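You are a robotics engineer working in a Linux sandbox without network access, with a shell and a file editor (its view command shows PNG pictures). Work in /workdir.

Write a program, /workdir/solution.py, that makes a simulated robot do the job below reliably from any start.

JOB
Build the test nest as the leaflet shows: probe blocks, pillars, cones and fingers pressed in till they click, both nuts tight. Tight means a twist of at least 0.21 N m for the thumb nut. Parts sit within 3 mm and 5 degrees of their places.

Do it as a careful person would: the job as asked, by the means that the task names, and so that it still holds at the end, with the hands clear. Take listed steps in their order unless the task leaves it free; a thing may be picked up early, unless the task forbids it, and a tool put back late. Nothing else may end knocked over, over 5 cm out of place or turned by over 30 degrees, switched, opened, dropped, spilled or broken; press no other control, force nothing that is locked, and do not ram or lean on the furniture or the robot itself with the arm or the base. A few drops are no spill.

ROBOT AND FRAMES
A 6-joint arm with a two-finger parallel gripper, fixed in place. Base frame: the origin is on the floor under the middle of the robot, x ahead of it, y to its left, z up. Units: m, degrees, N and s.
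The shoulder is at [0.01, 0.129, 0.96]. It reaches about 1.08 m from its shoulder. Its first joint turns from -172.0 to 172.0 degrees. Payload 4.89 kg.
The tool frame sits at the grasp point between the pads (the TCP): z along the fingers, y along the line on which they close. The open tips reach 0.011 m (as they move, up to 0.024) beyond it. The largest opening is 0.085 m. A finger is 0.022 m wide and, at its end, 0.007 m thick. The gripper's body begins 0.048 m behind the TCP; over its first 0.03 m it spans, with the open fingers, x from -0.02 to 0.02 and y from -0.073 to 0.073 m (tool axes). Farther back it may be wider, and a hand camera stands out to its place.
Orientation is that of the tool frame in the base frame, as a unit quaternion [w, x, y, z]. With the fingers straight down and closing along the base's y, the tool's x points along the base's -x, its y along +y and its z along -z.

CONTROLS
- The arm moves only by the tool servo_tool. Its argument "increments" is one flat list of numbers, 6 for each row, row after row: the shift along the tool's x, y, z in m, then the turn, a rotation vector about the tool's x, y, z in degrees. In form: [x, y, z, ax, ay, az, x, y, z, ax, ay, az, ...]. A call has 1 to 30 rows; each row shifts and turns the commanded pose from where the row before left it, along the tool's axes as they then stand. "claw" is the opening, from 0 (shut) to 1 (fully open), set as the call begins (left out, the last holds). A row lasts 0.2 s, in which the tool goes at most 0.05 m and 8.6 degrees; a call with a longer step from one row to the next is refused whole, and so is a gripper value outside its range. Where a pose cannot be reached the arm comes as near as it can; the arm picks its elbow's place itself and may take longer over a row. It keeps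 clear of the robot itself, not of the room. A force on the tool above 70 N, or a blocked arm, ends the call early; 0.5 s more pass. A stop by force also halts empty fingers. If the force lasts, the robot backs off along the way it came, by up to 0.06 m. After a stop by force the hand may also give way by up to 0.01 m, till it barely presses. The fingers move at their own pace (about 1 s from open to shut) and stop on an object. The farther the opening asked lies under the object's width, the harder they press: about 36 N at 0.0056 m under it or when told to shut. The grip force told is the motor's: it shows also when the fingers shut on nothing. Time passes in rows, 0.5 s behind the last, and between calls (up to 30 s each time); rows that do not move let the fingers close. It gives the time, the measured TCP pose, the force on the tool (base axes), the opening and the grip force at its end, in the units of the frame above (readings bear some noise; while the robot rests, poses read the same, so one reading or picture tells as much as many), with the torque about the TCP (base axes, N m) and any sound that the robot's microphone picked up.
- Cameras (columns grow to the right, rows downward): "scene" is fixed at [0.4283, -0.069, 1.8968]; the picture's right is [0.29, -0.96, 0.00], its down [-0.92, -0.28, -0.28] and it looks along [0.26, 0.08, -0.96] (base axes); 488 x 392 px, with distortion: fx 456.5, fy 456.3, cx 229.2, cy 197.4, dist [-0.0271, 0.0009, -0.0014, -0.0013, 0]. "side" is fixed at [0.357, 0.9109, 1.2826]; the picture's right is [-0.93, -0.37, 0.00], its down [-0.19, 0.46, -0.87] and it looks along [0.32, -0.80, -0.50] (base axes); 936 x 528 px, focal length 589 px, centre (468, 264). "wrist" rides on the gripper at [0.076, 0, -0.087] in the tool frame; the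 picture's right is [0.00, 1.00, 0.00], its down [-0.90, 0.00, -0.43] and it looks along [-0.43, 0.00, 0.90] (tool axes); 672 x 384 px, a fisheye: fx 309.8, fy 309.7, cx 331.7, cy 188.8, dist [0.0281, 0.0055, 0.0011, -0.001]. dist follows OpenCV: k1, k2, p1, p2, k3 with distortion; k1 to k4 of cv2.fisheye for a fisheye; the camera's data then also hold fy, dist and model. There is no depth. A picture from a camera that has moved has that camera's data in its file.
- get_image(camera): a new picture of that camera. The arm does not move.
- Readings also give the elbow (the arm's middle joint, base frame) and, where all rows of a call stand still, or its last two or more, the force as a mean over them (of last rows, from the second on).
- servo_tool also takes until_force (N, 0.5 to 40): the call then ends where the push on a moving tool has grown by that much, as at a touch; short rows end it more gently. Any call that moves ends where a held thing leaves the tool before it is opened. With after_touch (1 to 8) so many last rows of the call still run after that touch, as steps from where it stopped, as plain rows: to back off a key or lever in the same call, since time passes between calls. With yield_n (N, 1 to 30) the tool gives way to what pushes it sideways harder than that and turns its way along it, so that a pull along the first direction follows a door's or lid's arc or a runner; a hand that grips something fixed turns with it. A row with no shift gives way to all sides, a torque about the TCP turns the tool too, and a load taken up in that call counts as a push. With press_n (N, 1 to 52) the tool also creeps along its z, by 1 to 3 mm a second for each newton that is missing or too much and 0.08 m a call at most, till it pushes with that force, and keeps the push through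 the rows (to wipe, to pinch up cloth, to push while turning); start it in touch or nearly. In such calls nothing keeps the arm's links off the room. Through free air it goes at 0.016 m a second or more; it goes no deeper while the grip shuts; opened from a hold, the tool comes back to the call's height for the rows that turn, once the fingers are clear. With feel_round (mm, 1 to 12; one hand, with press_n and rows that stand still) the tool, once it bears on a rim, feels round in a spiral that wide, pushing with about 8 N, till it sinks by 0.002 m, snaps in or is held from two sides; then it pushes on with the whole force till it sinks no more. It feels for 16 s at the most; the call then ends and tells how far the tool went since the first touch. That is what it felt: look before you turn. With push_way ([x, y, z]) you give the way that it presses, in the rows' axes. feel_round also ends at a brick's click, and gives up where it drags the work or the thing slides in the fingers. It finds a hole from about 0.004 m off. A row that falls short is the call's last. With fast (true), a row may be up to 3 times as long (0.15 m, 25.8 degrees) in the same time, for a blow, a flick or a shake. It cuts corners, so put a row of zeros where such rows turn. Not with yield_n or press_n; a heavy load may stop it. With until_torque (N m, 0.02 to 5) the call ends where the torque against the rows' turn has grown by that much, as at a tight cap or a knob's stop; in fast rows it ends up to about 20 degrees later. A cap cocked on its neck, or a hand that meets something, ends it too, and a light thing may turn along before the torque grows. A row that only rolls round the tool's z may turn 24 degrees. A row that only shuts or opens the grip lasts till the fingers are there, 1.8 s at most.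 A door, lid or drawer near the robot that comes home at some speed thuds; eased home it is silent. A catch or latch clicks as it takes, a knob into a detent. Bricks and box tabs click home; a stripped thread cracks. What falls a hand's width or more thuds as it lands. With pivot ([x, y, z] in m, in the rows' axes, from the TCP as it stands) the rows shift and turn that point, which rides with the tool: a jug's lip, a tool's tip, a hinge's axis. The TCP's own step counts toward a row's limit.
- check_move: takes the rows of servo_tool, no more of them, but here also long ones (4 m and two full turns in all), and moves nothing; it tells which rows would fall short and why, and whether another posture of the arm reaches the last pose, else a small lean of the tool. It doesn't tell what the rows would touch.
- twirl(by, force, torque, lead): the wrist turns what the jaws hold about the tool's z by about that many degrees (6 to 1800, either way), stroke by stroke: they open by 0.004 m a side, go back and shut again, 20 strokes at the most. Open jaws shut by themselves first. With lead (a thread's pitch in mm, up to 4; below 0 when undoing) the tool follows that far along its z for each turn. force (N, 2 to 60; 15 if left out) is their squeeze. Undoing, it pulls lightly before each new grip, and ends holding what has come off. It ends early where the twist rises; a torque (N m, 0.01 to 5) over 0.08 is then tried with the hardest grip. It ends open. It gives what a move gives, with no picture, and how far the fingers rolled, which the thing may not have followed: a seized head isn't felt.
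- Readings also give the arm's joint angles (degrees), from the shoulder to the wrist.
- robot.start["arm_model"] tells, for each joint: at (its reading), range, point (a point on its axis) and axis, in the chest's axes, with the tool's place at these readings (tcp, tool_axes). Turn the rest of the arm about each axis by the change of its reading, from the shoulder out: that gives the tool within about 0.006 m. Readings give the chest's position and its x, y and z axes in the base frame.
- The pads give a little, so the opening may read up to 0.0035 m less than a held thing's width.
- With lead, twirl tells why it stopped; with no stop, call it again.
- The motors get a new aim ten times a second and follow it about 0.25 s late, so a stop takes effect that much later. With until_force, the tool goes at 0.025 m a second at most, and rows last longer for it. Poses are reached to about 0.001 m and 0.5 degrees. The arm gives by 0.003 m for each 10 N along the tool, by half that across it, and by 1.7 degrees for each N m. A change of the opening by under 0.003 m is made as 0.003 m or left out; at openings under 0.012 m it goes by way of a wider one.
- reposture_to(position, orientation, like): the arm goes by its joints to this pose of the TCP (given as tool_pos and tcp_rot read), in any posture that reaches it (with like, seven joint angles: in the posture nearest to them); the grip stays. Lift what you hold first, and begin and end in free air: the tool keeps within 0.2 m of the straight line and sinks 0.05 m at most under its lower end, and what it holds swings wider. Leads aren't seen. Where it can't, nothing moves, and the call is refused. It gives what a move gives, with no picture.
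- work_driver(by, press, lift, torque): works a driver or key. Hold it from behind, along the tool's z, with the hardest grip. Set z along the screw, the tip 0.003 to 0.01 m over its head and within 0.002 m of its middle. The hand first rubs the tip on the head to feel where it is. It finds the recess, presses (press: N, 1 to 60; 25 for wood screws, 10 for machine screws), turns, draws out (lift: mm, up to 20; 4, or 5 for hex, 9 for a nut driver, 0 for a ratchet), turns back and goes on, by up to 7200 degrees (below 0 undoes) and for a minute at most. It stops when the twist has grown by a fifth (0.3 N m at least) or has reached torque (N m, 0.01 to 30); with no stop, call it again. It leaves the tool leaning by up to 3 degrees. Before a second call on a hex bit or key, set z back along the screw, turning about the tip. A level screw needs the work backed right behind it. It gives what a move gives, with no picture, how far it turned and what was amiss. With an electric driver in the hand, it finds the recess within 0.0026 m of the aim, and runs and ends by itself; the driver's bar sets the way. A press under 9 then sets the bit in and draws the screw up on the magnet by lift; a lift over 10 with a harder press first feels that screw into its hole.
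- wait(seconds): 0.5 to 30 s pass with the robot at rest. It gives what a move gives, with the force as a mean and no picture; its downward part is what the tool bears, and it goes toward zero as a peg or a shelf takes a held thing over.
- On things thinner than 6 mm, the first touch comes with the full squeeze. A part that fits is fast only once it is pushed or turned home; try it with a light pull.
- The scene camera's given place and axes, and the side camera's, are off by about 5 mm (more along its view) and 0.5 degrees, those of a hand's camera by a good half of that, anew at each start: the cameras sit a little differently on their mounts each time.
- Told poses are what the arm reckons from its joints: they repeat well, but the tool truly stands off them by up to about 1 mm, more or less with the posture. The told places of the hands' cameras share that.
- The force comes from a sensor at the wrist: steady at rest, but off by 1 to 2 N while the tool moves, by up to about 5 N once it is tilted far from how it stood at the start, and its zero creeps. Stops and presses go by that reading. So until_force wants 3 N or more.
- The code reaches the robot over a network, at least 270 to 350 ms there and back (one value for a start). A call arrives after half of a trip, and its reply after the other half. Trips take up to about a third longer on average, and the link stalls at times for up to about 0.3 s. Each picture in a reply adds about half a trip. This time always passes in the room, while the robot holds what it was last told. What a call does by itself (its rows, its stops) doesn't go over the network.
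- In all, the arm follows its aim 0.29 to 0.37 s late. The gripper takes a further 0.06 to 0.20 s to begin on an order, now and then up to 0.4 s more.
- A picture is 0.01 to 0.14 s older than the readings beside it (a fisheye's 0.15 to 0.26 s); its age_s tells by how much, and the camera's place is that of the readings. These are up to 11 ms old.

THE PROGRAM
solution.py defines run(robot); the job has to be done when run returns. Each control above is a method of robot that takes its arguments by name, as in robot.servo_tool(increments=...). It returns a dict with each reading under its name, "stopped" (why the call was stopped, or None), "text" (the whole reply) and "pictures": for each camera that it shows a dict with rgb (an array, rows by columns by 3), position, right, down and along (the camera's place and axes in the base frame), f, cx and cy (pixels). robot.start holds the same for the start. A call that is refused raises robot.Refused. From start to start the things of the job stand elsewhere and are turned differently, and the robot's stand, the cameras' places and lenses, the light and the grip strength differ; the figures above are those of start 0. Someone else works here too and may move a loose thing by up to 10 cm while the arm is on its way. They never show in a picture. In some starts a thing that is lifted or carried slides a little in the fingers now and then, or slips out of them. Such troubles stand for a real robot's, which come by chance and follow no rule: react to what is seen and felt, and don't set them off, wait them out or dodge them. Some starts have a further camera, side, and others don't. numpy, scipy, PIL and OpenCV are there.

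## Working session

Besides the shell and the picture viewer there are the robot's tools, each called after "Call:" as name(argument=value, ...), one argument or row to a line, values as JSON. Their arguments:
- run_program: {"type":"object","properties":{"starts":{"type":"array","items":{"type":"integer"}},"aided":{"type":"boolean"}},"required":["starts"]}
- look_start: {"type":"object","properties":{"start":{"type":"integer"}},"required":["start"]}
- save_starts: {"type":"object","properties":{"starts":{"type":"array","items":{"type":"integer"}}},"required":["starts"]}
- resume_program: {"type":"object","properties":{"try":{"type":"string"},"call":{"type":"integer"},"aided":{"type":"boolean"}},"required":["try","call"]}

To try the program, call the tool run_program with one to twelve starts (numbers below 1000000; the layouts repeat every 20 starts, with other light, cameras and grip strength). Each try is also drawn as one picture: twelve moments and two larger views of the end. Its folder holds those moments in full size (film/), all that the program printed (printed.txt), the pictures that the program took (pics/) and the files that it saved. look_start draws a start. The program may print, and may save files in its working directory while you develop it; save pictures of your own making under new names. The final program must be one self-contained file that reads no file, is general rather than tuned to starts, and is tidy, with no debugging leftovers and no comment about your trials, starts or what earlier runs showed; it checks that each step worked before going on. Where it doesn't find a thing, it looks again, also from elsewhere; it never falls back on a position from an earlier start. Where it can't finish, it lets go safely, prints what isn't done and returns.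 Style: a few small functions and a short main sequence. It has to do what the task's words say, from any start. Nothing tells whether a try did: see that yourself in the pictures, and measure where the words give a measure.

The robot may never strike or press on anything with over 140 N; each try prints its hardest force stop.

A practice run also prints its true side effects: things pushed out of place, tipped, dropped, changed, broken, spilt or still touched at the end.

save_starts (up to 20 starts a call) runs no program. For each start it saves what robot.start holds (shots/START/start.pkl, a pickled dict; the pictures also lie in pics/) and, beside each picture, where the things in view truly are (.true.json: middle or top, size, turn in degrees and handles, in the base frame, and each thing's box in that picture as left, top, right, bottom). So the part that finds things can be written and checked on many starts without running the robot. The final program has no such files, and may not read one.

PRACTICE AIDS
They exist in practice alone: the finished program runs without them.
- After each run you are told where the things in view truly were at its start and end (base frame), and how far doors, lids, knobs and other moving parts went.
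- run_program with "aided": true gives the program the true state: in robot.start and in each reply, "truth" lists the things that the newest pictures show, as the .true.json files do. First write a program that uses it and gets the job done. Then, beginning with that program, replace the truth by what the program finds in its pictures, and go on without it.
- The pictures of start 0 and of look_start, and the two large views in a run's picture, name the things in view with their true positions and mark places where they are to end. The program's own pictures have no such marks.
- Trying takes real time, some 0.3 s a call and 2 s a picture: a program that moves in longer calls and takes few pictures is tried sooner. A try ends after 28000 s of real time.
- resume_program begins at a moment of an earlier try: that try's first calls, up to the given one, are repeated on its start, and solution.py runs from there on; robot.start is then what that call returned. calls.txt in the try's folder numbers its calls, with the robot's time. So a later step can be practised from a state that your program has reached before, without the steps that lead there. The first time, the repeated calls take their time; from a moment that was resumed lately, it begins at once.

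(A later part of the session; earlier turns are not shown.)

Call:
run_program(
  starts=[140,142,143,144,145,148,150,152,153,156,157,158],
)

```text
start 140: the program ran to its end; ended at 2401 s after 938 calls; force stops 0; side effects: none; picture: runs/024_start140/film.png
truly, at the start (base frame, m): nest base middle [0.768, 0.058, 0.8], turned 87.0 degrees; carrier plate middle [0.613, -0.346, 0.765], turned -123.0 degrees; reference board middle [0.833, -0.15, 0.764], turned -92.0 degrees; spacer sleeve middle [0.889, -0.442, 0.76], turned -172.0 degrees; spacer sleeve middle [0.928, -0.258, 0.76], turned -155.0 degrees; press bar middle [0.636, 0.062, 0.762], turned -90.0 degrees; red probe block middle [0.55, 0.274, 0.75], turned -127.0 degrees; blue probe block middle [0.525, 0.399, 0.749], turned -163.0 degrees; yellow probe block middle [0.878, 0.246, 0.752], turned 115.0 degrees; support pillar middle [0.56, 0.335, 0.747], turned 92.0 degrees; support pillar middle [0.73, 0.482, 0.747], turned 169.0 degrees; support pillar middle [0.693, 0.483, 0.747], turned -25.0 degrees; support pillar middle [0.528, 0.218, 0.747], turned -149.0 degrees; guide cone middle [0.643, 0.511, 0.746], turned -155.0 degrees; guide cone middle [0.589, 0.507, 0.746], turned -166.0 degrees; guide cone middle [0.555, 0.144, 0.746], turned -72.0 degrees
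truly, at the end (base frame, m): nest base middle [0.768, 0.058, 0.8], turned 87.0 degrees; carrier plate middle [0.769, 0.058, 0.801], turned 87.0 degrees; reference board middle [0.769, 0.058, 0.802], turned 87.0 degrees; spacer sleeve middle [0.773, 0.156, 0.814], turned 169.0 degrees; spacer sleeve middle [0.764, -0.04, 0.813], turned -100.0 degrees; press bar middle [0.769, 0.058, 0.839], turned -92.0 degrees; red probe block middle [0.749, 0.019, 0.773], turned 87.0 degrees; blue probe block middle [0.796, 0.057, 0.773], turned 87.0 degrees; yellow probe block middle [0.748, 0.093, 0.773], turned 87.0 degrees; support pillar middle [0.823, -0.023, 0.769], turned 0.0 degrees; support pillar middle [0.83, 0.133, 0.769], turned -33.0 degrees; support pillar middle [0.707, -0.017, 0.769], turned -33.0 degrees; support pillar middle [0.714, 0.139, 0.769], turned -111.0 degrees; guide cone middle [0.706, 0.021, 0.8], turned 136.0 degrees; guide cone middle [0.736, -0.01, 0.8], turned 169.0 degrees; guide cone middle [0.802, 0.126, 0.8], turned 102.0 degrees
Trying again: the arm was stopped on its way: stopped in row 15: the held thing left the tool; the commanded pose is now the measured one.
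The test nest is built.

start 142: the program ran to its end; ended at 2197 s after 834 calls; force stops 0; side effects: none; picture: runs/024_start142/film.png
truly, at the start (base frame, m): nest base middle [0.779, -0.034, 0.8], turned -176.0 degrees; carrier plate middle [0.632, -0.325, 0.771], turned 95.0 degrees; reference board middle [0.842, -0.265, 0.764], turned 88.0 degrees; spacer sleeve middle [0.72, -0.485, 0.76], turned 144.0 degrees; spacer sleeve middle [0.889, -0.437, 0.76], turned 92.0 degrees; press bar middle [0.56, -0.007, 0.746], turned 90.0 degrees; red probe block middle [0.709, 0.391, 0.75], turned -90.0 degrees; blue probe block middle [0.735, 0.104, 0.749], turned -94.0 degrees; yellow probe block middle [0.649, 0.431, 0.752], turned 136.0 degrees; support pillar middle [0.786, 0.402, 0.747], turned -4.0 degrees; support pillar middle [0.873, 0.12, 0.747], turned -56.0 degrees; support pillar middle [0.62, 0.14, 0.747], turned -2.0 degrees; support pillar middle [0.863, 0.345, 0.747], turned -54.0 degrees; guide cone middle [0.619, 0.38, 0.746], turned -2.0 degrees; guide cone middle [0.855, 0.256, 0.746], turned -14.0 degrees; guide cone middle [0.667, 0.117, 0.746], turned 83.0 degrees
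truly, at the end (base frame, m): nest base middle [0.779, -0.034, 0.8], turned -176.0 degrees; carrier plate middle [0.779, -0.034, 0.801], turned -176.0 degrees; reference board middle [0.779, -0.034, 0.802], turned -176.0 degrees; spacer sleeve middle [0.876, -0.028, 0.814], turned -166.0 degrees; spacer sleeve middle [0.681, -0.041, 0.814], turned 112.0 degrees; press bar middle [0.778, -0.033, 0.84], turned -176.0 degrees; red probe block middle [0.82, -0.049, 0.773], turned -176.0 degrees; blue probe block middle [0.777, -0.006, 0.773], turned 4.0 degrees; yellow probe block middle [0.747, -0.059, 0.773], turned 4.0 degrees; support pillar middle [0.705, -0.098, 0.769], turned -42.0 degrees; support pillar middle [0.861, -0.086, 0.769], turned -58.0 degrees; support pillar middle [0.852, 0.029, 0.769], turned -12.0 degrees; support pillar middle [0.697, 0.018, 0.769], turned 79.0 degrees; guide cone middle [0.823, -0.093, 0.8], turned 114.0 degrees; guide cone middle [0.708, -0.009, 0.8], turned 114.0 degrees; guide cone middle [0.735, 0.024, 0.8], turned 144.0 degrees
The test nest is built.

start 143: the program ran to its end; ended at 2283 s after 852 calls; force stops 0; side effects: none; picture: runs/024_start143/film.png
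truly, at the start (base frame, m): nest base middle [0.745, 0.084, 0.8], turned -93.0 degrees; carrier plate middle [0.619, -0.174, 0.771], turned -85.0 degrees; reference board middle [0.819, -0.125, 0.764], turned -102.0 degrees; spacer sleeve middle [0.897, -0.318, 0.76], turned 63.0 degrees; spacer sleeve middle [0.899, -0.269, 0.76], turned -70.0 degrees; press bar middle [0.614, 0.103, 0.762], turned -95.0 degrees; red probe block middle [0.849, 0.252, 0.753], turned -18.0 degrees; blue probe block middle [0.526, 0.314, 0.749], turned 84.0 degrees; yellow probe block middle [0.958, 0.401, 0.752], turned 96.0 degrees; support pillar middle [0.544, 0.256, 0.747], turned -171.0 degrees; support pillar middle [0.864, 0.382, 0.747], turned 43.0 degrees; support pillar middle [0.689, 0.235, 0.747], turned -1.0 degrees; support pillar middle [0.881, 0.269, 0.747], turned 142.0 degrees; guide cone middle [0.782, 0.516, 0.746], turned 95.0 degrees; guide cone middle [0.55, 0.384, 0.746], turned -53.0 degrees; guide cone middle [0.544, 0.084, 0.746], turned -114.0 degrees
truly, at the end (base frame, m): nest base middle [0.745, 0.084, 0.8], turned -93.0 degrees; carrier plate middle [0.745, 0.084, 0.801], turned -93.0 degrees; reference board middle [0.745, 0.084, 0.802], turned -94.0 degrees; spacer sleeve middle [0.75, 0.181, 0.814], turned 155.0 degrees; spacer sleeve middle [0.739, -0.014, 0.814], turned -11.0 degrees; press bar middle [0.745, 0.084, 0.84], turned -93.0 degrees; red probe block middle [0.765, 0.123, 0.773], turned 87.0 degrees; blue probe block middle [0.717, 0.085, 0.773], turned 87.0 degrees; yellow probe block middle [0.764, 0.049, 0.773], turned 87.0 degrees; support pillar middle [0.798, 0.002, 0.769], turned 148.0 degrees; support pillar middle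 [0.682, 0.009, 0.769], turned -165.0 degrees; support pillar middle [0.691, 0.165, 0.769], turned -143.0 degrees; support pillar middle [0.807, 0.158, 0.769], turned -145.0 degrees; guide cone middle [0.681, 0.048, 0.8], turned 101.0 degrees; guide cone middle [0.71, 0.017, 0.8], turned 41.0 degrees; guide cone middle [0.779, 0.151, 0.8], turned 135.0 degrees
The test nest is built.

start 144: the program ran to its end; ended at 2450 s after 953 calls; force stops 0; side effects: none; picture: runs/024_start144/film.png
truly, at the start (base frame, m): nest base middle [0.621, -0.077, 0.8], turned -88.0 degrees; carrier plate middle [0.56, -0.334, 0.771], turned -93.0 degrees; reference board middle [0.715, -0.32, 0.764], turned -91.0 degrees; spacer sleeve middle [0.537, -0.511, 0.76], turned 139.0 degrees; spacer sleeve middle [0.637, -0.545, 0.76], turned 143.0 degrees; press bar middle [0.5, -0.07, 0.762], turned -90.0 degrees; red probe block middle [0.591, 0.085, 0.753], turned -92.0 degrees; blue probe block middle [0.831, 0.286, 0.749], turned -47.0 degrees; yellow probe block middle [0.764, -0.04, 0.752], turned 115.0 degrees; support pillar middle [0.441, 0.347, 0.747], turned 55.0 degrees; support pillar middle [0.463, 0.107, 0.747], turned 88.0 degrees; support pillar middle [0.785, 0.194, 0.747], turned 38.0 degrees; support pillar middle [0.546, 0.091, 0.747], turned -84.0 degrees; guide cone middle [0.765, 0.273, 0.746], turned -118.0 degrees; guide cone middle [0.744, 0.162, 0.746], turned -32.0 degrees; guide cone middle [0.423, 0.203, 0.746], turned -127.0 degrees
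truly, at the end (base frame, m): nest base middle [0.621, -0.077, 0.8], turned -88.0 degrees; carrier plate middle [0.621, -0.078, 0.801], turned -88.0 degrees; reference board middle [0.621, -0.079, 0.802], turned -89.0 degrees; spacer sleeve middle [0.618, 0.02, 0.814], turned -160.0 degrees; spacer sleeve middle [0.624, -0.176, 0.814], turned 174.0 degrees; press bar middle [0.621, -0.078, 0.84], turned -88.0 degrees; red probe block middle [0.637, -0.037, 0.773], turned 92.0 degrees; blue probe block middle [0.593, -0.078, 0.773], turned 92.0 degrees; yellow probe block middle [0.644, -0.111, 0.773], turned 92.0 degrees; support pillar middle [0.681, -0.153, 0.769], turned -53.0 degrees; support pillar middle [0.56, -0.001, 0.769], turned 97.0 degrees; support pillar middle [0.676, 0.003, 0.769], turned -4.0 degrees; support pillar middle [0.565, -0.157, 0.769], turned 6.0 degrees; guide cone middle [0.593, -0.148, 0.8], turned -131.0 degrees; guide cone middle [0.681, -0.036, 0.8], turned 163.0 degrees; guide cone middle [0.561, -0.12, 0.8], turned 34.0 degrees
Trying again: the arm was stopped on its way: stopped in row 12: the held thing left the tool; the commanded pose is now the measured one.
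Trying again: the fingers shut to 0.0 mm on the cone.
The test nest is built.

start 145: the program ran to its end; ended at 2369 s after 872 calls; force stops 0; side effects: none; picture: runs/024_start145/film.png
truly, at the start (base frame, m): nest base middle [0.717, 0.026, 0.8], turned -86.0 degrees; carrier plate middle [0.573, -0.29, 0.771], turned -78.0 degrees; reference board middle [0.757, -0.186, 0.764], turned -10.0 degrees; spacer sleeve middle [0.85, -0.295, 0.76], turned -93.0 degrees; spacer sleeve middle [0.907, -0.356, 0.76], turned 152.0 degrees; press bar middle [0.539, 0.039, 0.755], turned -90.0 degrees; red probe block middle [0.685, 0.385, 0.767], turned -90.0 degrees; blue probe block middle [0.563, 0.502, 0.749], turned -145.0 degrees; yellow probe block middle [0.85, 0.415, 0.752], turned 131.0 degrees; support pillar middle [0.54, 0.187, 0.747], turned -104.0 degrees; support pillar middle [0.507, 0.29, 0.747], turned 75.0 degrees; support pillar middle [0.501, 0.215, 0.747], turned -7.0 degrees; support pillar middle [0.858, 0.221, 0.747], turned -40.0 degrees; guide cone middle [0.841, 0.185, 0.746], turned -56.0 degrees; guide cone middle [0.799, 0.181, 0.746], turned 58.0 degrees; guide cone middle [0.851, 0.356, 0.746], turned -76.0 degrees
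truly, at the end (base frame, m): nest base middle [0.717, 0.026, 0.8], turned -86.0 degrees; carrier plate middle [0.717, 0.025, 0.801], turned -86.0 degrees; reference board middle [0.718, 0.025, 0.802], turned -86.0 degrees; spacer sleeve middle [0.724, -0.072, 0.814], turned -46.0 degrees; spacer sleeve middle [0.71, 0.123, 0.814], turned -169.0 degrees; press bar middle [0.717, 0.025, 0.84], turned -86.0 degrees; red probe block middle [0.732, 0.067, 0.773], turned -86.0 degrees; blue probe block middle [0.689, 0.023, 0.773], turned 94.0 degrees; yellow probe block middle [0.741, -0.007, 0.773], turned 94.0 degrees; support pillar middle [0.78, -0.048, 0.769], turned 83.0 degrees; support pillar middle [0.654, 0.1, 0.769], turned 4.0 degrees; support pillar middle [0.769, 0.107, 0.769], turned 29.0 degrees; support pillar middle [0.664, -0.056, 0.769], turned 10.0 degrees; guide cone middle [0.777, 0.07, 0.801], turned 140.0 degrees; guide cone middle [0.743, 0.096, 0.801], turned 130.0 degrees; guide cone middle [0.659, -0.019, 0.8], turned 70.0 degrees
Trying again: the cone did not click.
The test nest is built.

start 148: the program ran to its end; ended at 2182 s after 834 calls; force stops 0; side effects: none; picture: runs/024_start148/film.png
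truly, at the start (base frame, m): nest base middle [0.589, 0.123, 0.8], turned -93.0 degrees; carrier plate middle [0.5, -0.13, 0.771], turned -90.0 degrees; reference board middle [0.661, -0.122, 0.764], turned -84.0 degrees; spacer sleeve middle [0.542, -0.353, 0.76], turned 3.0 degrees; spacer sleeve middle [0.65, -0.238, 0.76], turned -71.0 degrees; press bar middle [0.442, 0.17, 0.762], turned -75.0 degrees; red probe block middle [0.4, 0.455, 0.75], turned -48.0 degrees; blue probe block middle [0.584, 0.574, 0.749], turned -142.0 degrees; yellow probe block middle [0.787, 0.37, 0.752], turned 47.0 degrees; support pillar middle [0.397, 0.346, 0.747], turned -121.0 degrees; support pillar middle [0.438, 0.581, 0.747], turned 166.0 degrees; support pillar middle [0.762, 0.398, 0.747], turned -38.0 degrees; support pillar middle [0.703, 0.279, 0.747], turned -63.0 degrees; guide cone middle [0.508, 0.555, 0.746], turned 6.0 degrees; guide cone middle [0.448, 0.537, 0.746], turned 19.0 degrees; guide cone middle [0.732, 0.121, 0.746], turned 41.0 degrees
truly, at the end (base frame, m): nest base middle [0.589, 0.123, 0.8], turned -93.0 degrees; carrier plate middle [0.589, 0.124, 0.801], turned -93.0 degrees; reference board middle [0.59, 0.124, 0.802], turned -93.0 degrees; spacer sleeve middle [0.585, 0.025, 0.814], turned 48.0 degrees; spacer sleeve middle [0.593, 0.221, 0.814], turned -10.0 degrees; press bar middle [0.589, 0.123, 0.84], turned -93.0 degrees; red probe block middle [0.609, 0.162, 0.773], turned 87.0 degrees; blue probe block middle [0.561, 0.125, 0.773], turned 87.0 degrees; yellow probe block middle [0.609, 0.088, 0.773], turned 87.0 degrees; support pillar middle [0.527, 0.048, 0.769], turned 156.0 degrees; support pillar middle [0.651, 0.198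, 0.769], turned 82.0 degrees; support pillar middle [0.643, 0.042, 0.769], turned 78.0 degrees; support pillar middle [0.535, 0.204, 0.769], turned -20.0 degrees; guide cone middle [0.526, 0.087, 0.8], turned 49.0 degrees; guide cone middle [0.652, 0.161, 0.8], turned 179.0 degrees; guide cone middle [0.556, 0.056, 0.8], turned 127.0 degrees
The test nest is built.

start 150: the program ran to its end; ended at 2350 s after 903 calls; force stops 0; side effects: none; picture: runs/024_start150/film.png
truly, at the start (base frame, m): nest base middle [0.638, 0.106, 0.8], turned -78.0 degrees; carrier plate middle [0.483, -0.2, 0.771], turned -92.0 degrees; reference board middle [0.644, -0.115, 0.764], turned 82.0 degrees; spacer sleeve middle [0.451, -0.016, 0.76], turned 95.0 degrees; spacer sleeve middle [0.854, -0.184, 0.76], turned 170.0 degrees; press bar middle [0.45, 0.13, 0.762], turned -90.0 degrees; red probe block middle [0.406, 0.356, 0.753], turned -160.0 degrees; blue probe block middle [0.404, 0.489, 0.761], turned -94.0 degrees; yellow probe block middle [0.725, 0.418, 0.752], turned -164.0 degrees; support pillar middle [0.64, 0.537, 0.747], turned 45.0 degrees; support pillar middle [0.43, 0.58, 0.747], turned 104.0 degrees; support pillar middle [0.499, 0.565, 0.747], turned 110.0 degrees; support pillar middle [0.44, 0.268, 0.747], turned 139.0 degrees; guide cone middle [0.38, 0.329, 0.746], turned -99.0 degrees; guide cone middle [0.694, 0.429, 0.746], turned -109.0 degrees; guide cone middle [0.72, 0.299, 0.746], turned 31.0 degrees
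truly, at the end (base frame, m): nest base middle [0.637, 0.106, 0.8], turned -78.0 degrees; carrier plate middle [0.637, 0.105, 0.801], turned -78.0 degrees; reference board middle [0.637, 0.105, 0.802], turned -78.0 degrees; spacer sleeve middle [0.616, 0.201, 0.814], turned 154.0 degrees; spacer sleeve middle [0.658, 0.01, 0.814], turned -147.0 degrees; press bar middle [0.637, 0.106, 0.84], turned -77.0 degrees; red probe block middle [0.647, 0.149, 0.773], turned 102.0 degrees; blue probe block middle [0.61, 0.1, 0.773], turned -78.0 degrees; yellow probe block middle [0.666, 0.077, 0.773], turned 102.0 degrees; support pillar middle [0.677, 0.195, 0.769], turned -34.0 degrees; support pillar middle [0.564, 0.17, 0.769], turned -95.0 degrees; guide cone middle [0.586, 0.053, 0.8], turned 70.0 degrees; guide cone middle [0.689, 0.158, 0.8], turned 48.0 degrees; guide cone middle [0.652, 0.179, 0.8], turned 128.0 degrees; guide cone middle [0.623, 0.031, 0.8], turned 69.0 degrees; thumb nut middle [0.616, 0.202, 0.853], turned -127.0 degrees
The test nest is built.

start 152: the program ran to its end; ended at 2261 s after 854 calls; force stops 0; side effects: none; picture: runs/024_start152/film.png
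truly, at the start (base frame, m): nest base middle [0.734, 0.061, 0.8], turned -75.0 degrees; carrier plate middle [0.578, -0.226, 0.771], turned -89.0 degrees; reference board middle [0.758, -0.155, 0.764], turned -88.0 degrees; spacer sleeve middle [0.73, -0.378, 0.76], turned 148.0 degrees; spacer sleeve middle [0.557, -0.084, 0.76], turned 104.0 degrees; press bar middle [0.546, 0.098, 0.762], turned -91.0 degrees; red probe block middle [0.837, 0.333, 0.75], turned 51.0 degrees; blue probe block middle [0.501, 0.357, 0.749], turned -88.0 degrees; yellow probe block middle [0.728, 0.234, 0.754], turned 7.0 degrees; support pillar middle [0.579, 0.492, 0.747], turned 115.0 degrees; support pillar middle [0.503, 0.445, 0.747], turned -21.0 degrees; support pillar middle [0.8, 0.47, 0.747], turned -74.0 degrees; support pillar middle [0.679, 0.526, 0.747], turned -50.0 degrees; guide cone middle [0.594, 0.209, 0.746], turned 16.0 degrees; guide cone middle [0.771, 0.538, 0.746], turned 170.0 degrees; guide cone middle [0.839, 0.261, 0.746], turned -1.0 degrees
truly, at the end (base frame, m): nest base middle [0.734, 0.061, 0.8], turned -75.0 degrees; carrier plate middle [0.734, 0.061, 0.801], turned -75.0 degrees; reference board middle [0.734, 0.06, 0.802], turned -74.0 degrees; spacer sleeve middle [0.76, -0.034, 0.814], turned -150.0 degrees; spacer sleeve middle [0.708, 0.155, 0.814], turned 166.0 degrees; press bar middle [0.734, 0.06, 0.84], turned -74.0 degrees; red probe block middle [0.741, 0.104, 0.773], turned 105.0 degrees; blue probe block middle [0.707, 0.053, 0.773], turned 105.0 degrees; yellow probe block middle [0.764, 0.034, 0.773], turned 105.0 degrees; support pillar middle [0.769, 0.151, 0.769], turned 82.0 degrees; support pillar middle [0.81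, 0.001, 0.769], turned 44.0 degrees; support pillar middle [0.699, -0.03, 0.769], turned -2.0 degrees; support pillar middle [0.657, 0.121, 0.769], turned -43.0 degrees; guide cone middle [0.783, 0.115, 0.8], turned 125.0 degrees; guide cone middle [0.685, 0.006, 0.8], turned 109.0 degrees; guide cone middle [0.723, -0.014, 0.8], turned 130.0 degrees
Trying again: the fingers stopped 6 mm short of the thumb nut.
The test nest is built.

start 153: the program ran to its end; ended at 2681 s after 1103 calls; force stops 0; side effects: none; picture: runs/024_start153/film.png
truly, at the start (base frame, m): nest base middle [0.698, -0.086, 0.8], turned -93.0 degrees; carrier plate middle [0.595, -0.355, 0.771], turned -90.0 degrees; reference board middle [0.766, -0.311, 0.764], turned -72.0 degrees; spacer sleeve middle [0.792, -0.421, 0.768], turned 155.0 degrees; spacer sleeve middle [0.496, -0.271, 0.76], turned 106.0 degrees; press bar middle [0.535, -0.099, 0.761], turned -99.0 degrees; red probe block middle [0.822, 0.084, 0.75], turned 113.0 degrees; blue probe block middle [0.884, 0.237, 0.749], turned 172.0 degrees; yellow probe block middle [0.685, 0.14, 0.767], turned -90.0 degrees; support pillar middle [0.729, 0.086, 0.747], turned -15.0 degrees; support pillar middle [0.599, 0.06, 0.747], turned -132.0 degrees; support pillar middle [0.852, 0.165, 0.747], turned -1.0 degrees; support pillar middle [0.645, 0.332, 0.747], turned 163.0 degrees; guide cone middle [0.9, 0.297, 0.746], turned -41.0 degrees; guide cone middle [0.486, 0.267, 0.746], turned 108.0 degrees; guide cone middle [0.497, 0.184, 0.746], turned 113.0 degrees
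truly, at the end (base frame, m): nest base middle [0.698, -0.086, 0.8], turned -93.0 degrees; carrier plate middle [0.698, -0.086, 0.801], turned -93.0 degrees; reference board middle [0.698, -0.087, 0.802], turned -93.0 degrees; spacer sleeve middle [0.702, 0.012, 0.814], turned -146.0 degrees; spacer sleeve middle [0.693, -0.184, 0.814], turned 125.0 degrees; press bar middle [0.698, -0.086, 0.84], turned -93.0 degrees; red probe block middle [0.717, -0.047, 0.773], turned 87.0 degrees; blue probe block middle [0.67, -0.085, 0.773], turned 87.0 degrees; yellow probe block middle [0.718, -0.121, 0.773], turned -93.0 degrees; support pillar middle [0.759, -0.011, 0.769], turned -142.0 degrees; support pillar middle [0.636, -0.161, 0.769], turned -23.0 degrees; guide cone middle [0.731, -0.019, 0.8], turned 82.0 degrees; guide cone middle [0.635, -0.123, 0.8], turned 78.0 degrees; guide cone middle [0.665, -0.154, 0.8], turned 86.0 degrees; guide cone middle [0.761, -0.049, 0.8], turned -11.0 degrees; thumb nut middle [0.702, 0.012, 0.853], turned 112.0 degrees
Trying again: the arm was stopped on its way: stopped in row 2: the held thing left the tool; the commanded pose is now the measured one.
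Trying again: the arm was stopped on its way: stopped in row 9: the held thing left the tool; the commanded pose is now the measured one.
Trying again: the arm was stopped on its way: stopped in row 2: the held thing left the tool; the commanded pose is now the measured one.
Trying again: the arm was stopped on its way: stopped in row 7: the held thing left the tool; the commanded pose is now the measured one.
Trying again: the arm was stopped on its way: stopped in row 10: the held thing left the tool; the commanded pose is now the measured one.
The test nest is built.

start 156: the program ran to its end; ended at 2114 s after 795 calls; force stops 0; side effects: none; picture: runs/024_start156/film.png
truly, at the start (base frame, m): nest base middle [0.67, 0.119, 0.8], turned -96.0 degrees; carrier plate middle [0.508, -0.167, 0.771], turned -93.0 degrees; reference board middle [0.708, -0.09, 0.764], turned -85.0 degrees; spacer sleeve middle [0.863, -0.187, 0.76], turned -75.0 degrees; spacer sleeve middle [0.885, -0.137, 0.76], turned -148.0 degrees; press bar middle [0.5, 0.13, 0.762], turned -90.0 degrees; red probe block middle [0.601, 0.582, 0.75], turned -8.0 degrees; blue probe block middle [0.493, 0.566, 0.749], turned -108.0 degrees; yellow probe block middle [0.77, 0.298, 0.752], turned 11.0 degrees; support pillar middle [0.789, 0.492, 0.747], turned -96.0 degrees; support pillar middle [0.555, 0.578, 0.747], turned 43.0 degrees; support pillar middle [0.442, 0.121, 0.747], turned 122.0 degrees; support pillar middle [0.43, 0.366, 0.747], turned -84.0 degrees; guide cone middle [0.552, 0.2, 0.746], turned -161.0 degrees; guide cone middle [0.548, 0.24, 0.746], turned -30.0 degrees; guide cone middle [0.811, 0.497, 0.746], turned 42.0 degrees
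truly, at the end (base frame, m): nest base middle [0.67, 0.119, 0.8], turned -96.0 degrees; carrier plate middle [0.67, 0.119, 0.801], turned -96.0 degrees; reference board middle [0.671, 0.119, 0.802], turned -95.0 degrees; spacer sleeve middle [0.679, 0.216, 0.813], turned 1.0 degrees; spacer sleeve middle [0.66, 0.021, 0.814], turned -119.0 degrees; press bar middle [0.669, 0.119, 0.84], turned -96.0 degrees; red probe block middle [0.692, 0.157, 0.773], turned 84.0 degrees; blue probe block middle [0.642, 0.122, 0.773], turned 84.0 degrees; yellow probe block middle [0.688, 0.083, 0.773], turned 84.0 degrees; support pillar middle [0.62, 0.203, 0.769], turned 49.0 degrees; support pillar middle [0.735, 0.191, 0.769], turned 11.0 degrees; support pillar middle [0.72, 0.036, 0.769], turned 32.0 degrees; support pillar middle [0.604, 0.048, 0.769], turned -5.0 degrees; guide cone middle [0.707, 0.185, 0.8], turned 82.0 degrees; guide cone middle [0.605, 0.086, 0.8], turned 75.0 degrees; guide cone middle [0.735, 0.153, 0.8], turned 109.0 degrees
The test nest is built.

start 157: the program ran to its end; ended at 2651 s after 1038 calls; force stops 0; side effects: none; picture: runs/024_start157/film.png
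truly, at the start (base frame, m): nest base middle [0.778, 0.006, 0.8], turned -92.0 degrees; carrier plate middle [0.65, -0.26, 0.771], turned -88.0 degrees; reference board middle [0.867, -0.208, 0.764], turned -66.0 degrees; spacer sleeve middle [0.779, -0.366, 0.76], turned -88.0 degrees; spacer sleeve middle [0.991, -0.29, 0.76], turned -48.0 degrees; press bar middle [0.646, 0.005, 0.762], turned -83.0 degrees; red probe block middle [0.925, 0.152, 0.75], turned 170.0 degrees; blue probe block middle [0.677, 0.487, 0.749], turned 110.0 degrees; yellow probe block middle [0.915, 0.019, 0.752], turned -127.0 degrees; support pillar middle [0.745, 0.179, 0.747], turned -118.0 degrees; support pillar middle [0.587, 0.169, 0.747], turned -94.0 degrees; support pillar middle [0.901, 0.229, 0.747], turned -139.0 degrees; support pillar middle [0.655, 0.189, 0.747], turned 176.0 degrees; guide cone middle [0.685, 0.158, 0.746], turned 50.0 degrees; guide cone middle [0.966, 0.34, 0.746], turned -121.0 degrees; guide cone middle [0.584, 0.005, 0.746], turned -43.0 degrees
truly, at the end (base frame, m): nest base middle [0.778, 0.006, 0.8], turned -93.0 degrees; carrier plate middle [0.779, 0.006, 0.801], turned -93.0 degrees; reference board middle [0.779, 0.007, 0.802], turned -93.0 degrees; spacer sleeve middle [0.782, 0.104, 0.814], turned -3.0 degrees; spacer sleeve middle [0.774, -0.092, 0.814], turned -48.0 degrees; press bar middle [0.778, 0.006, 0.84], turned -92.0 degrees; red probe block middle [0.798, 0.045, 0.773], turned 87.0 degrees; blue probe block middle [0.75, 0.007, 0.773], turned 87.0 degrees; yellow probe block middle [0.799, -0.029, 0.773], turned 87.0 degrees; support pillar middle [0.84, 0.081, 0.769], turned -51.0 degrees; support pillar middle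 [0.833, -0.074, 0.769], turned -160.0 degrees; support pillar middle [0.717, -0.069, 0.769], turned -48.0 degrees; guide cone middle [0.842, 0.043, 0.8], turned -33.0 degrees; guide cone middle [0.812, 0.074, 0.8], turned 7.0 degrees; guide cone middle [0.745, -0.062, 0.8], turned -3.0 degrees; guide cone middle [0.715, -0.031, 0.8], turned 93.0 degrees
Trying again: the arm was stopped on its way: stopped in row 1: the held thing left the tool; the commanded pose is now the measured one.
Trying again: the arm was stopped on its way: stopped in row 1: the held thing left the tool; the commanded pose is now the measured one.
Trying again: the arm was stopped on its way: stopped in row 22: the held thing left the tool; the commanded pose is now the measured one.
Trying again: the arm was stopped on its way: stopped in row 15: the held thing left the tool; the commanded pose is now the measured one.
The test nest is built.

start 158: the program ran to its end; ended at 1976 s after 876 calls; force stops 0; side effects: none; picture: runs/024_start158/film.png
truly, at the start (base frame, m): nest base middle [0.616, 0.078, 0.8], turned -85.0 degrees; carrier plate middle [0.488, -0.209, 0.771], turned -86.0 degrees; reference board middle [0.659, -0.136, 0.764], turned -82.0 degrees; spacer sleeve middle [0.902, -0.268, 0.76], turned 5.0 degrees; spacer sleeve middle [0.553, -0.371, 0.76], turned 103.0 degrees; press bar middle [0.408, 0.042, 0.755], turned 92.0 degrees; red probe block middle [0.78, 0.329, 0.75], turned -5.0 degrees; blue probe block middle [0.434, 0.462, 0.767], turned -139.0 degrees; yellow probe block middle [0.479, 0.585, 0.752], turned -119.0 degrees; support pillar middle [0.375, 0.49, 0.747], turned 132.0 degrees; support pillar middle [0.515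, 0.511, 0.747], turned 126.0 degrees; support pillar middle [0.405, 0.219, 0.747], turned 60.0 degrees; support pillar middle [0.698, 0.234, 0.747], turned -173.0 degrees; guide cone middle [0.756, 0.411, 0.746], turned 48.0 degrees; guide cone middle [0.499, -0.034, 0.746], turned -154.0 degrees; guide cone middle [0.453, 0.206, 0.746], turned -15.0 degrees
truly, at the end (base frame, m): nest base middle [0.616, 0.078, 0.8], turned -85.0 degrees; carrier plate middle [0.616, 0.078, 0.801], turned -85.0 degrees; reference board middle [0.616, 0.077, 0.802], turned -85.0 degrees; spacer sleeve middle [0.624, -0.02, 0.814], turned 40.0 degrees; spacer sleeve middle [0.607, 0.176, 0.814], turned 166.0 degrees; press bar middle [0.503, 0.358, 0.762], turned -90.0 degrees; red probe block middle [0.63, 0.12, 0.773], turned 95.0 degrees; blue probe block middle [0.588, 0.075, 0.773], turned 95.0 degrees; yellow probe block middle [0.641, 0.046, 0.773], turned 95.0 degrees; support pillar middle [0.667, 0.161, 0.769], turned -33.0 degrees; support pillar middle [0.68, 0.005, 0.769], turned -104.0 degrees; support pillar middle [0.551, 0.151, 0.769], turned -29.0 degrees; support pillar middle [0.565, -0.005, 0.769], turned -15.0 degrees; guide cone middle [0.592, 0.006, 0.8], turned 76.0 degrees; guide cone middle [0.639, 0.149, 0.8], turned 75.0 degrees; guide cone middle [0.673, 0.123, 0.8], turned 106.0 degrees
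Stopped: no press bar can be taken. Not fitted: press bar, thumb nut, thumb nut, finger, finger.
```

```bash
cd /workdir; ls runs/024_start158 | head; ls runs/024_start158/pics | wc -l; ls runs/024_start158/pics | tail -4; head -c 600 runs/024_start158/calls.txt; echo; tail -3 runs/024_start158/calls.txt | cut -c1-300; for r in 021_start98 022_start118; do python lg.py $r 15 15 -q | cut -c1-200 | grep -v '^ \(red\|blue\|yellow\|pillar\|sleeve\|thumb\|finger\|holder\|base\|leaflet\|carrier\|board\|cone\)' | head -14; done
```

```text
calls.txt
film
film.png
pics
printed.txt
solution.py
484
939_wrist.json
939_wrist.png
941_wrist.json
941_wrist.png
1 2.4 s servo_tool
2 5.6 s servo_tool
3 5.9 s get_image
4 8.4 s servo_tool
5 8.7 s get_image
6 11.4 s servo_tool
7 11.7 s get_image
8 14.2 s servo_tool
9 14.5 s get_image
10 17.0 s servo_tool
11 17.3 s get_image
12 19.8 s servo_tool
13 20.1 s get_image
14 22.4 s servo_tool
15 22.7 s get_image
16 25.2 s servo_tool
17 25.5 s get_image
18 28.2 s servo_tool
19 28.5 s get_image
20 31.0 s servo_tool
21 31.3 s get_image
22 33.8 s servo_tool
23 34.1 s get_image
24 36.6 s servo_tool
25 36.9 s get_image
26 40.2 s servo_tool
27 40.5 s get_image
28 43.1 s servo_tool
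29 43.4 s get_image
30 45.9 s servo_too
874 1970.9 s servo_tool
875 1971.2 s get_image
876 1975.6 s servo_tool
== 021_start98
END step -1 t295 real479 cpu20 end
== 022_start118
STEP 15 press bar c682 t1585 real2467 cpu168
 nest p161 [ 0. -0.6 -0.3] sc0.26
 inspect p163 press bar [408. 44.1 755.6] tilt84 yaw-179 sc0.66 -> press bar [408.9 41.5 753.6] tilt88 yaw-178 sc0.85
 move press bar set_down goal [ 0. -35.4 11.5] up0.6 w12 worth0.95 short0.0 spread5 pick tilt2 cam-0.0 slant40 at [409.4 42. 771.2]
 aim p164 held [ 0. -0.2 -0.1 -0.1 -0.1 0.2] sc0.63>0.64 T [526.1 359.1 783.8]
 inspect p166 press bar [515.4 359.3 770.3] tilt50 yaw180 sc1.00 -> press bar [531.5 358.7 761.2] tilt0 yaw-91 sc0.90
 move press bar lower_on goal [ 0. 0. 73.] up1.0 w30 worth1.00 short0.0 spread5 pick tilt0 cam0.0 slant0 at [531.5 359.2 780.8]
 aim p167 held [-0.1 0. 0.2 0.2 0.1 0. ] sc0.61>0.61 T [616.1 78. 858.1]
 inspect p169 press bar [616.8 77.4 840. ] tilt0 yaw-85 sc1.00 -> press bar [617.3 76.7 839.4] tilt2 yaw-85 sc0.58
END step 19 t2368 real4400 cpu189 end
```

View /workdir/runs/024_start158/film.png

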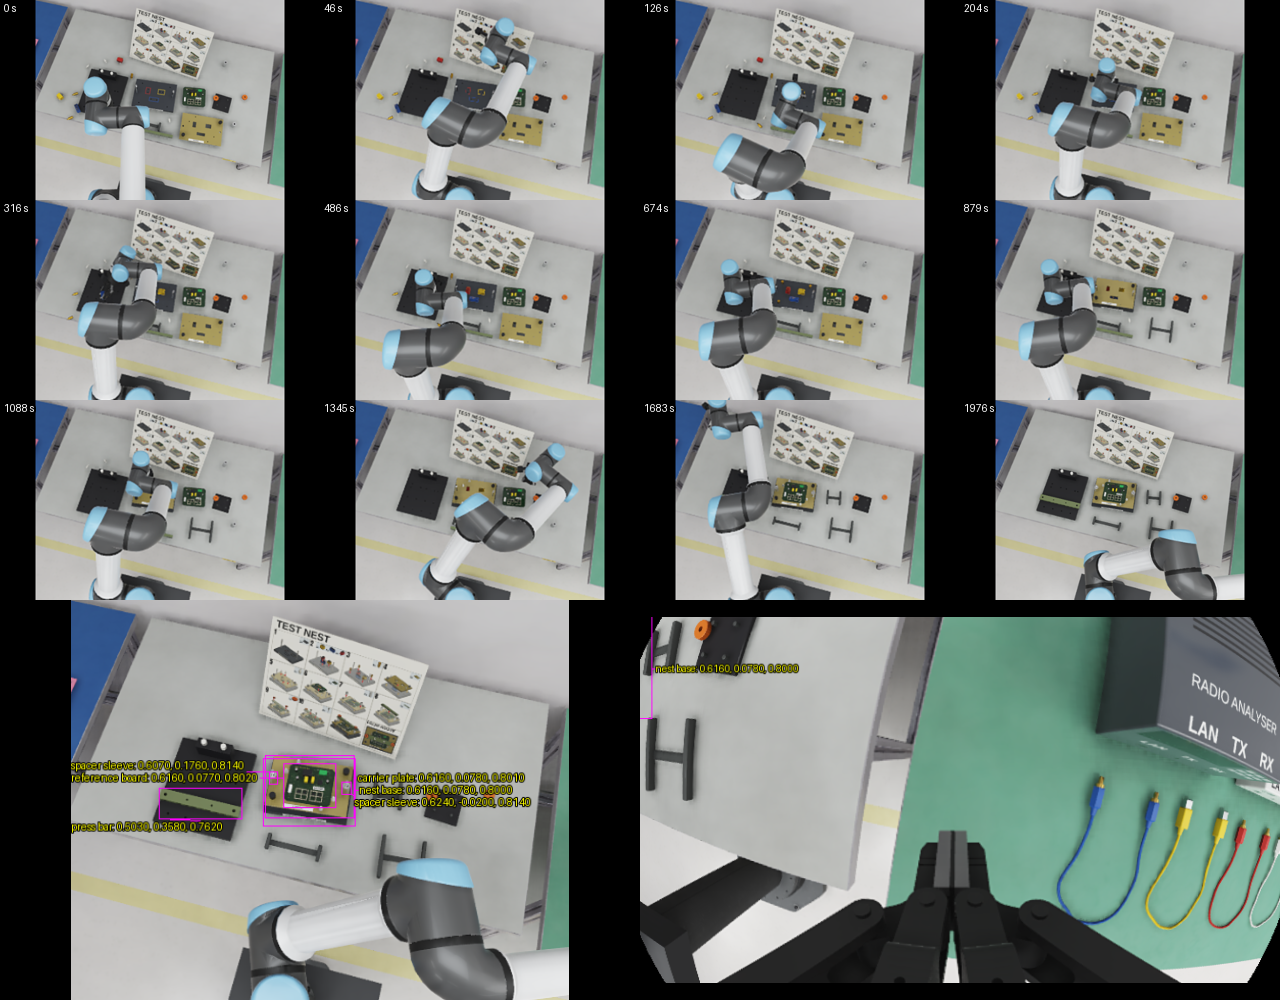

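```bash
cd /workdir; md5sum solution.py final_024.py; ls; wc -l src/*; cat runs/024_start158/printed.txt; ls runs/024_start158 | head -20
```

```text
d7e26cdd30c1620c2cb9895db5f1b95a  solution.py
d7e26cdd30c1620c2cb9895db5f1b95a  final_024.py
an.py
ba.py
build.py
cam.py
close.py
data
dev.py
e1.py
e30.py
e31.py
e32.py
ed.py
extra.py
extra_carrier.py
final_024.py
harness.py
lg.py
lib0.py
lo.py
mont.py
mos.py
mv.py
o0.txt
o1.txt
o2.txt
pics
pr.py
runs
shots
show.py
shw.py
solution.py
src
src_021
src_022
src_023
start0
sub.py
t1.py
t10.py
t11.py
t12.py
t13.py
t14.py
t15.py
t16.py
t17.py
t18.py
t19.py
t2.py
t20.py
t21.py
t22.py
t23.py
t24.py
t25.py
t26.py
t27.py
t28.py
t29.py
t3.py
t30.py
t31.py
t32.py
t33.py
t34.py
t35.py
t36.py
t37.py
t38.py
t39.py
t4.py
t40.py
t41.py
t42.py
t43.py
t44.py
t45.py
t46.py
t47.py
t48.py
t49.py
t5.py
t50.py
t51.py
t52.py
t53.py
t54.py
t55.py
t56.py
t57.py
t58.py
t59.py
t6.py
t60.py
t61.py
t62.py
t63.py
t64.py
t7.py
t70.py
t71.py
t72.py
t73.py
t74.py
t75.py
t76.py
t77.py
t8.py
t9.py
tools.py
v
   87 src/a_geometry.py
   41 src/b_hand.py
  124 src/b_parts.py
  215 src/c_vision.py
  289 src/d_find.py
  116 src/e_reach.py
  148 src/f_grasp.py
   72 src/g_arm.py
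  211 src/h_cell.py
  329 src/i_handle.py
   93 src/z_main.py
 1725 total
Stopped: no press bar can be taken. Not fitted: press bar, thumb nut, thumb nut, finger, finger.
calls.txt
film
film.png
pics
printed.txt
solution.py
```

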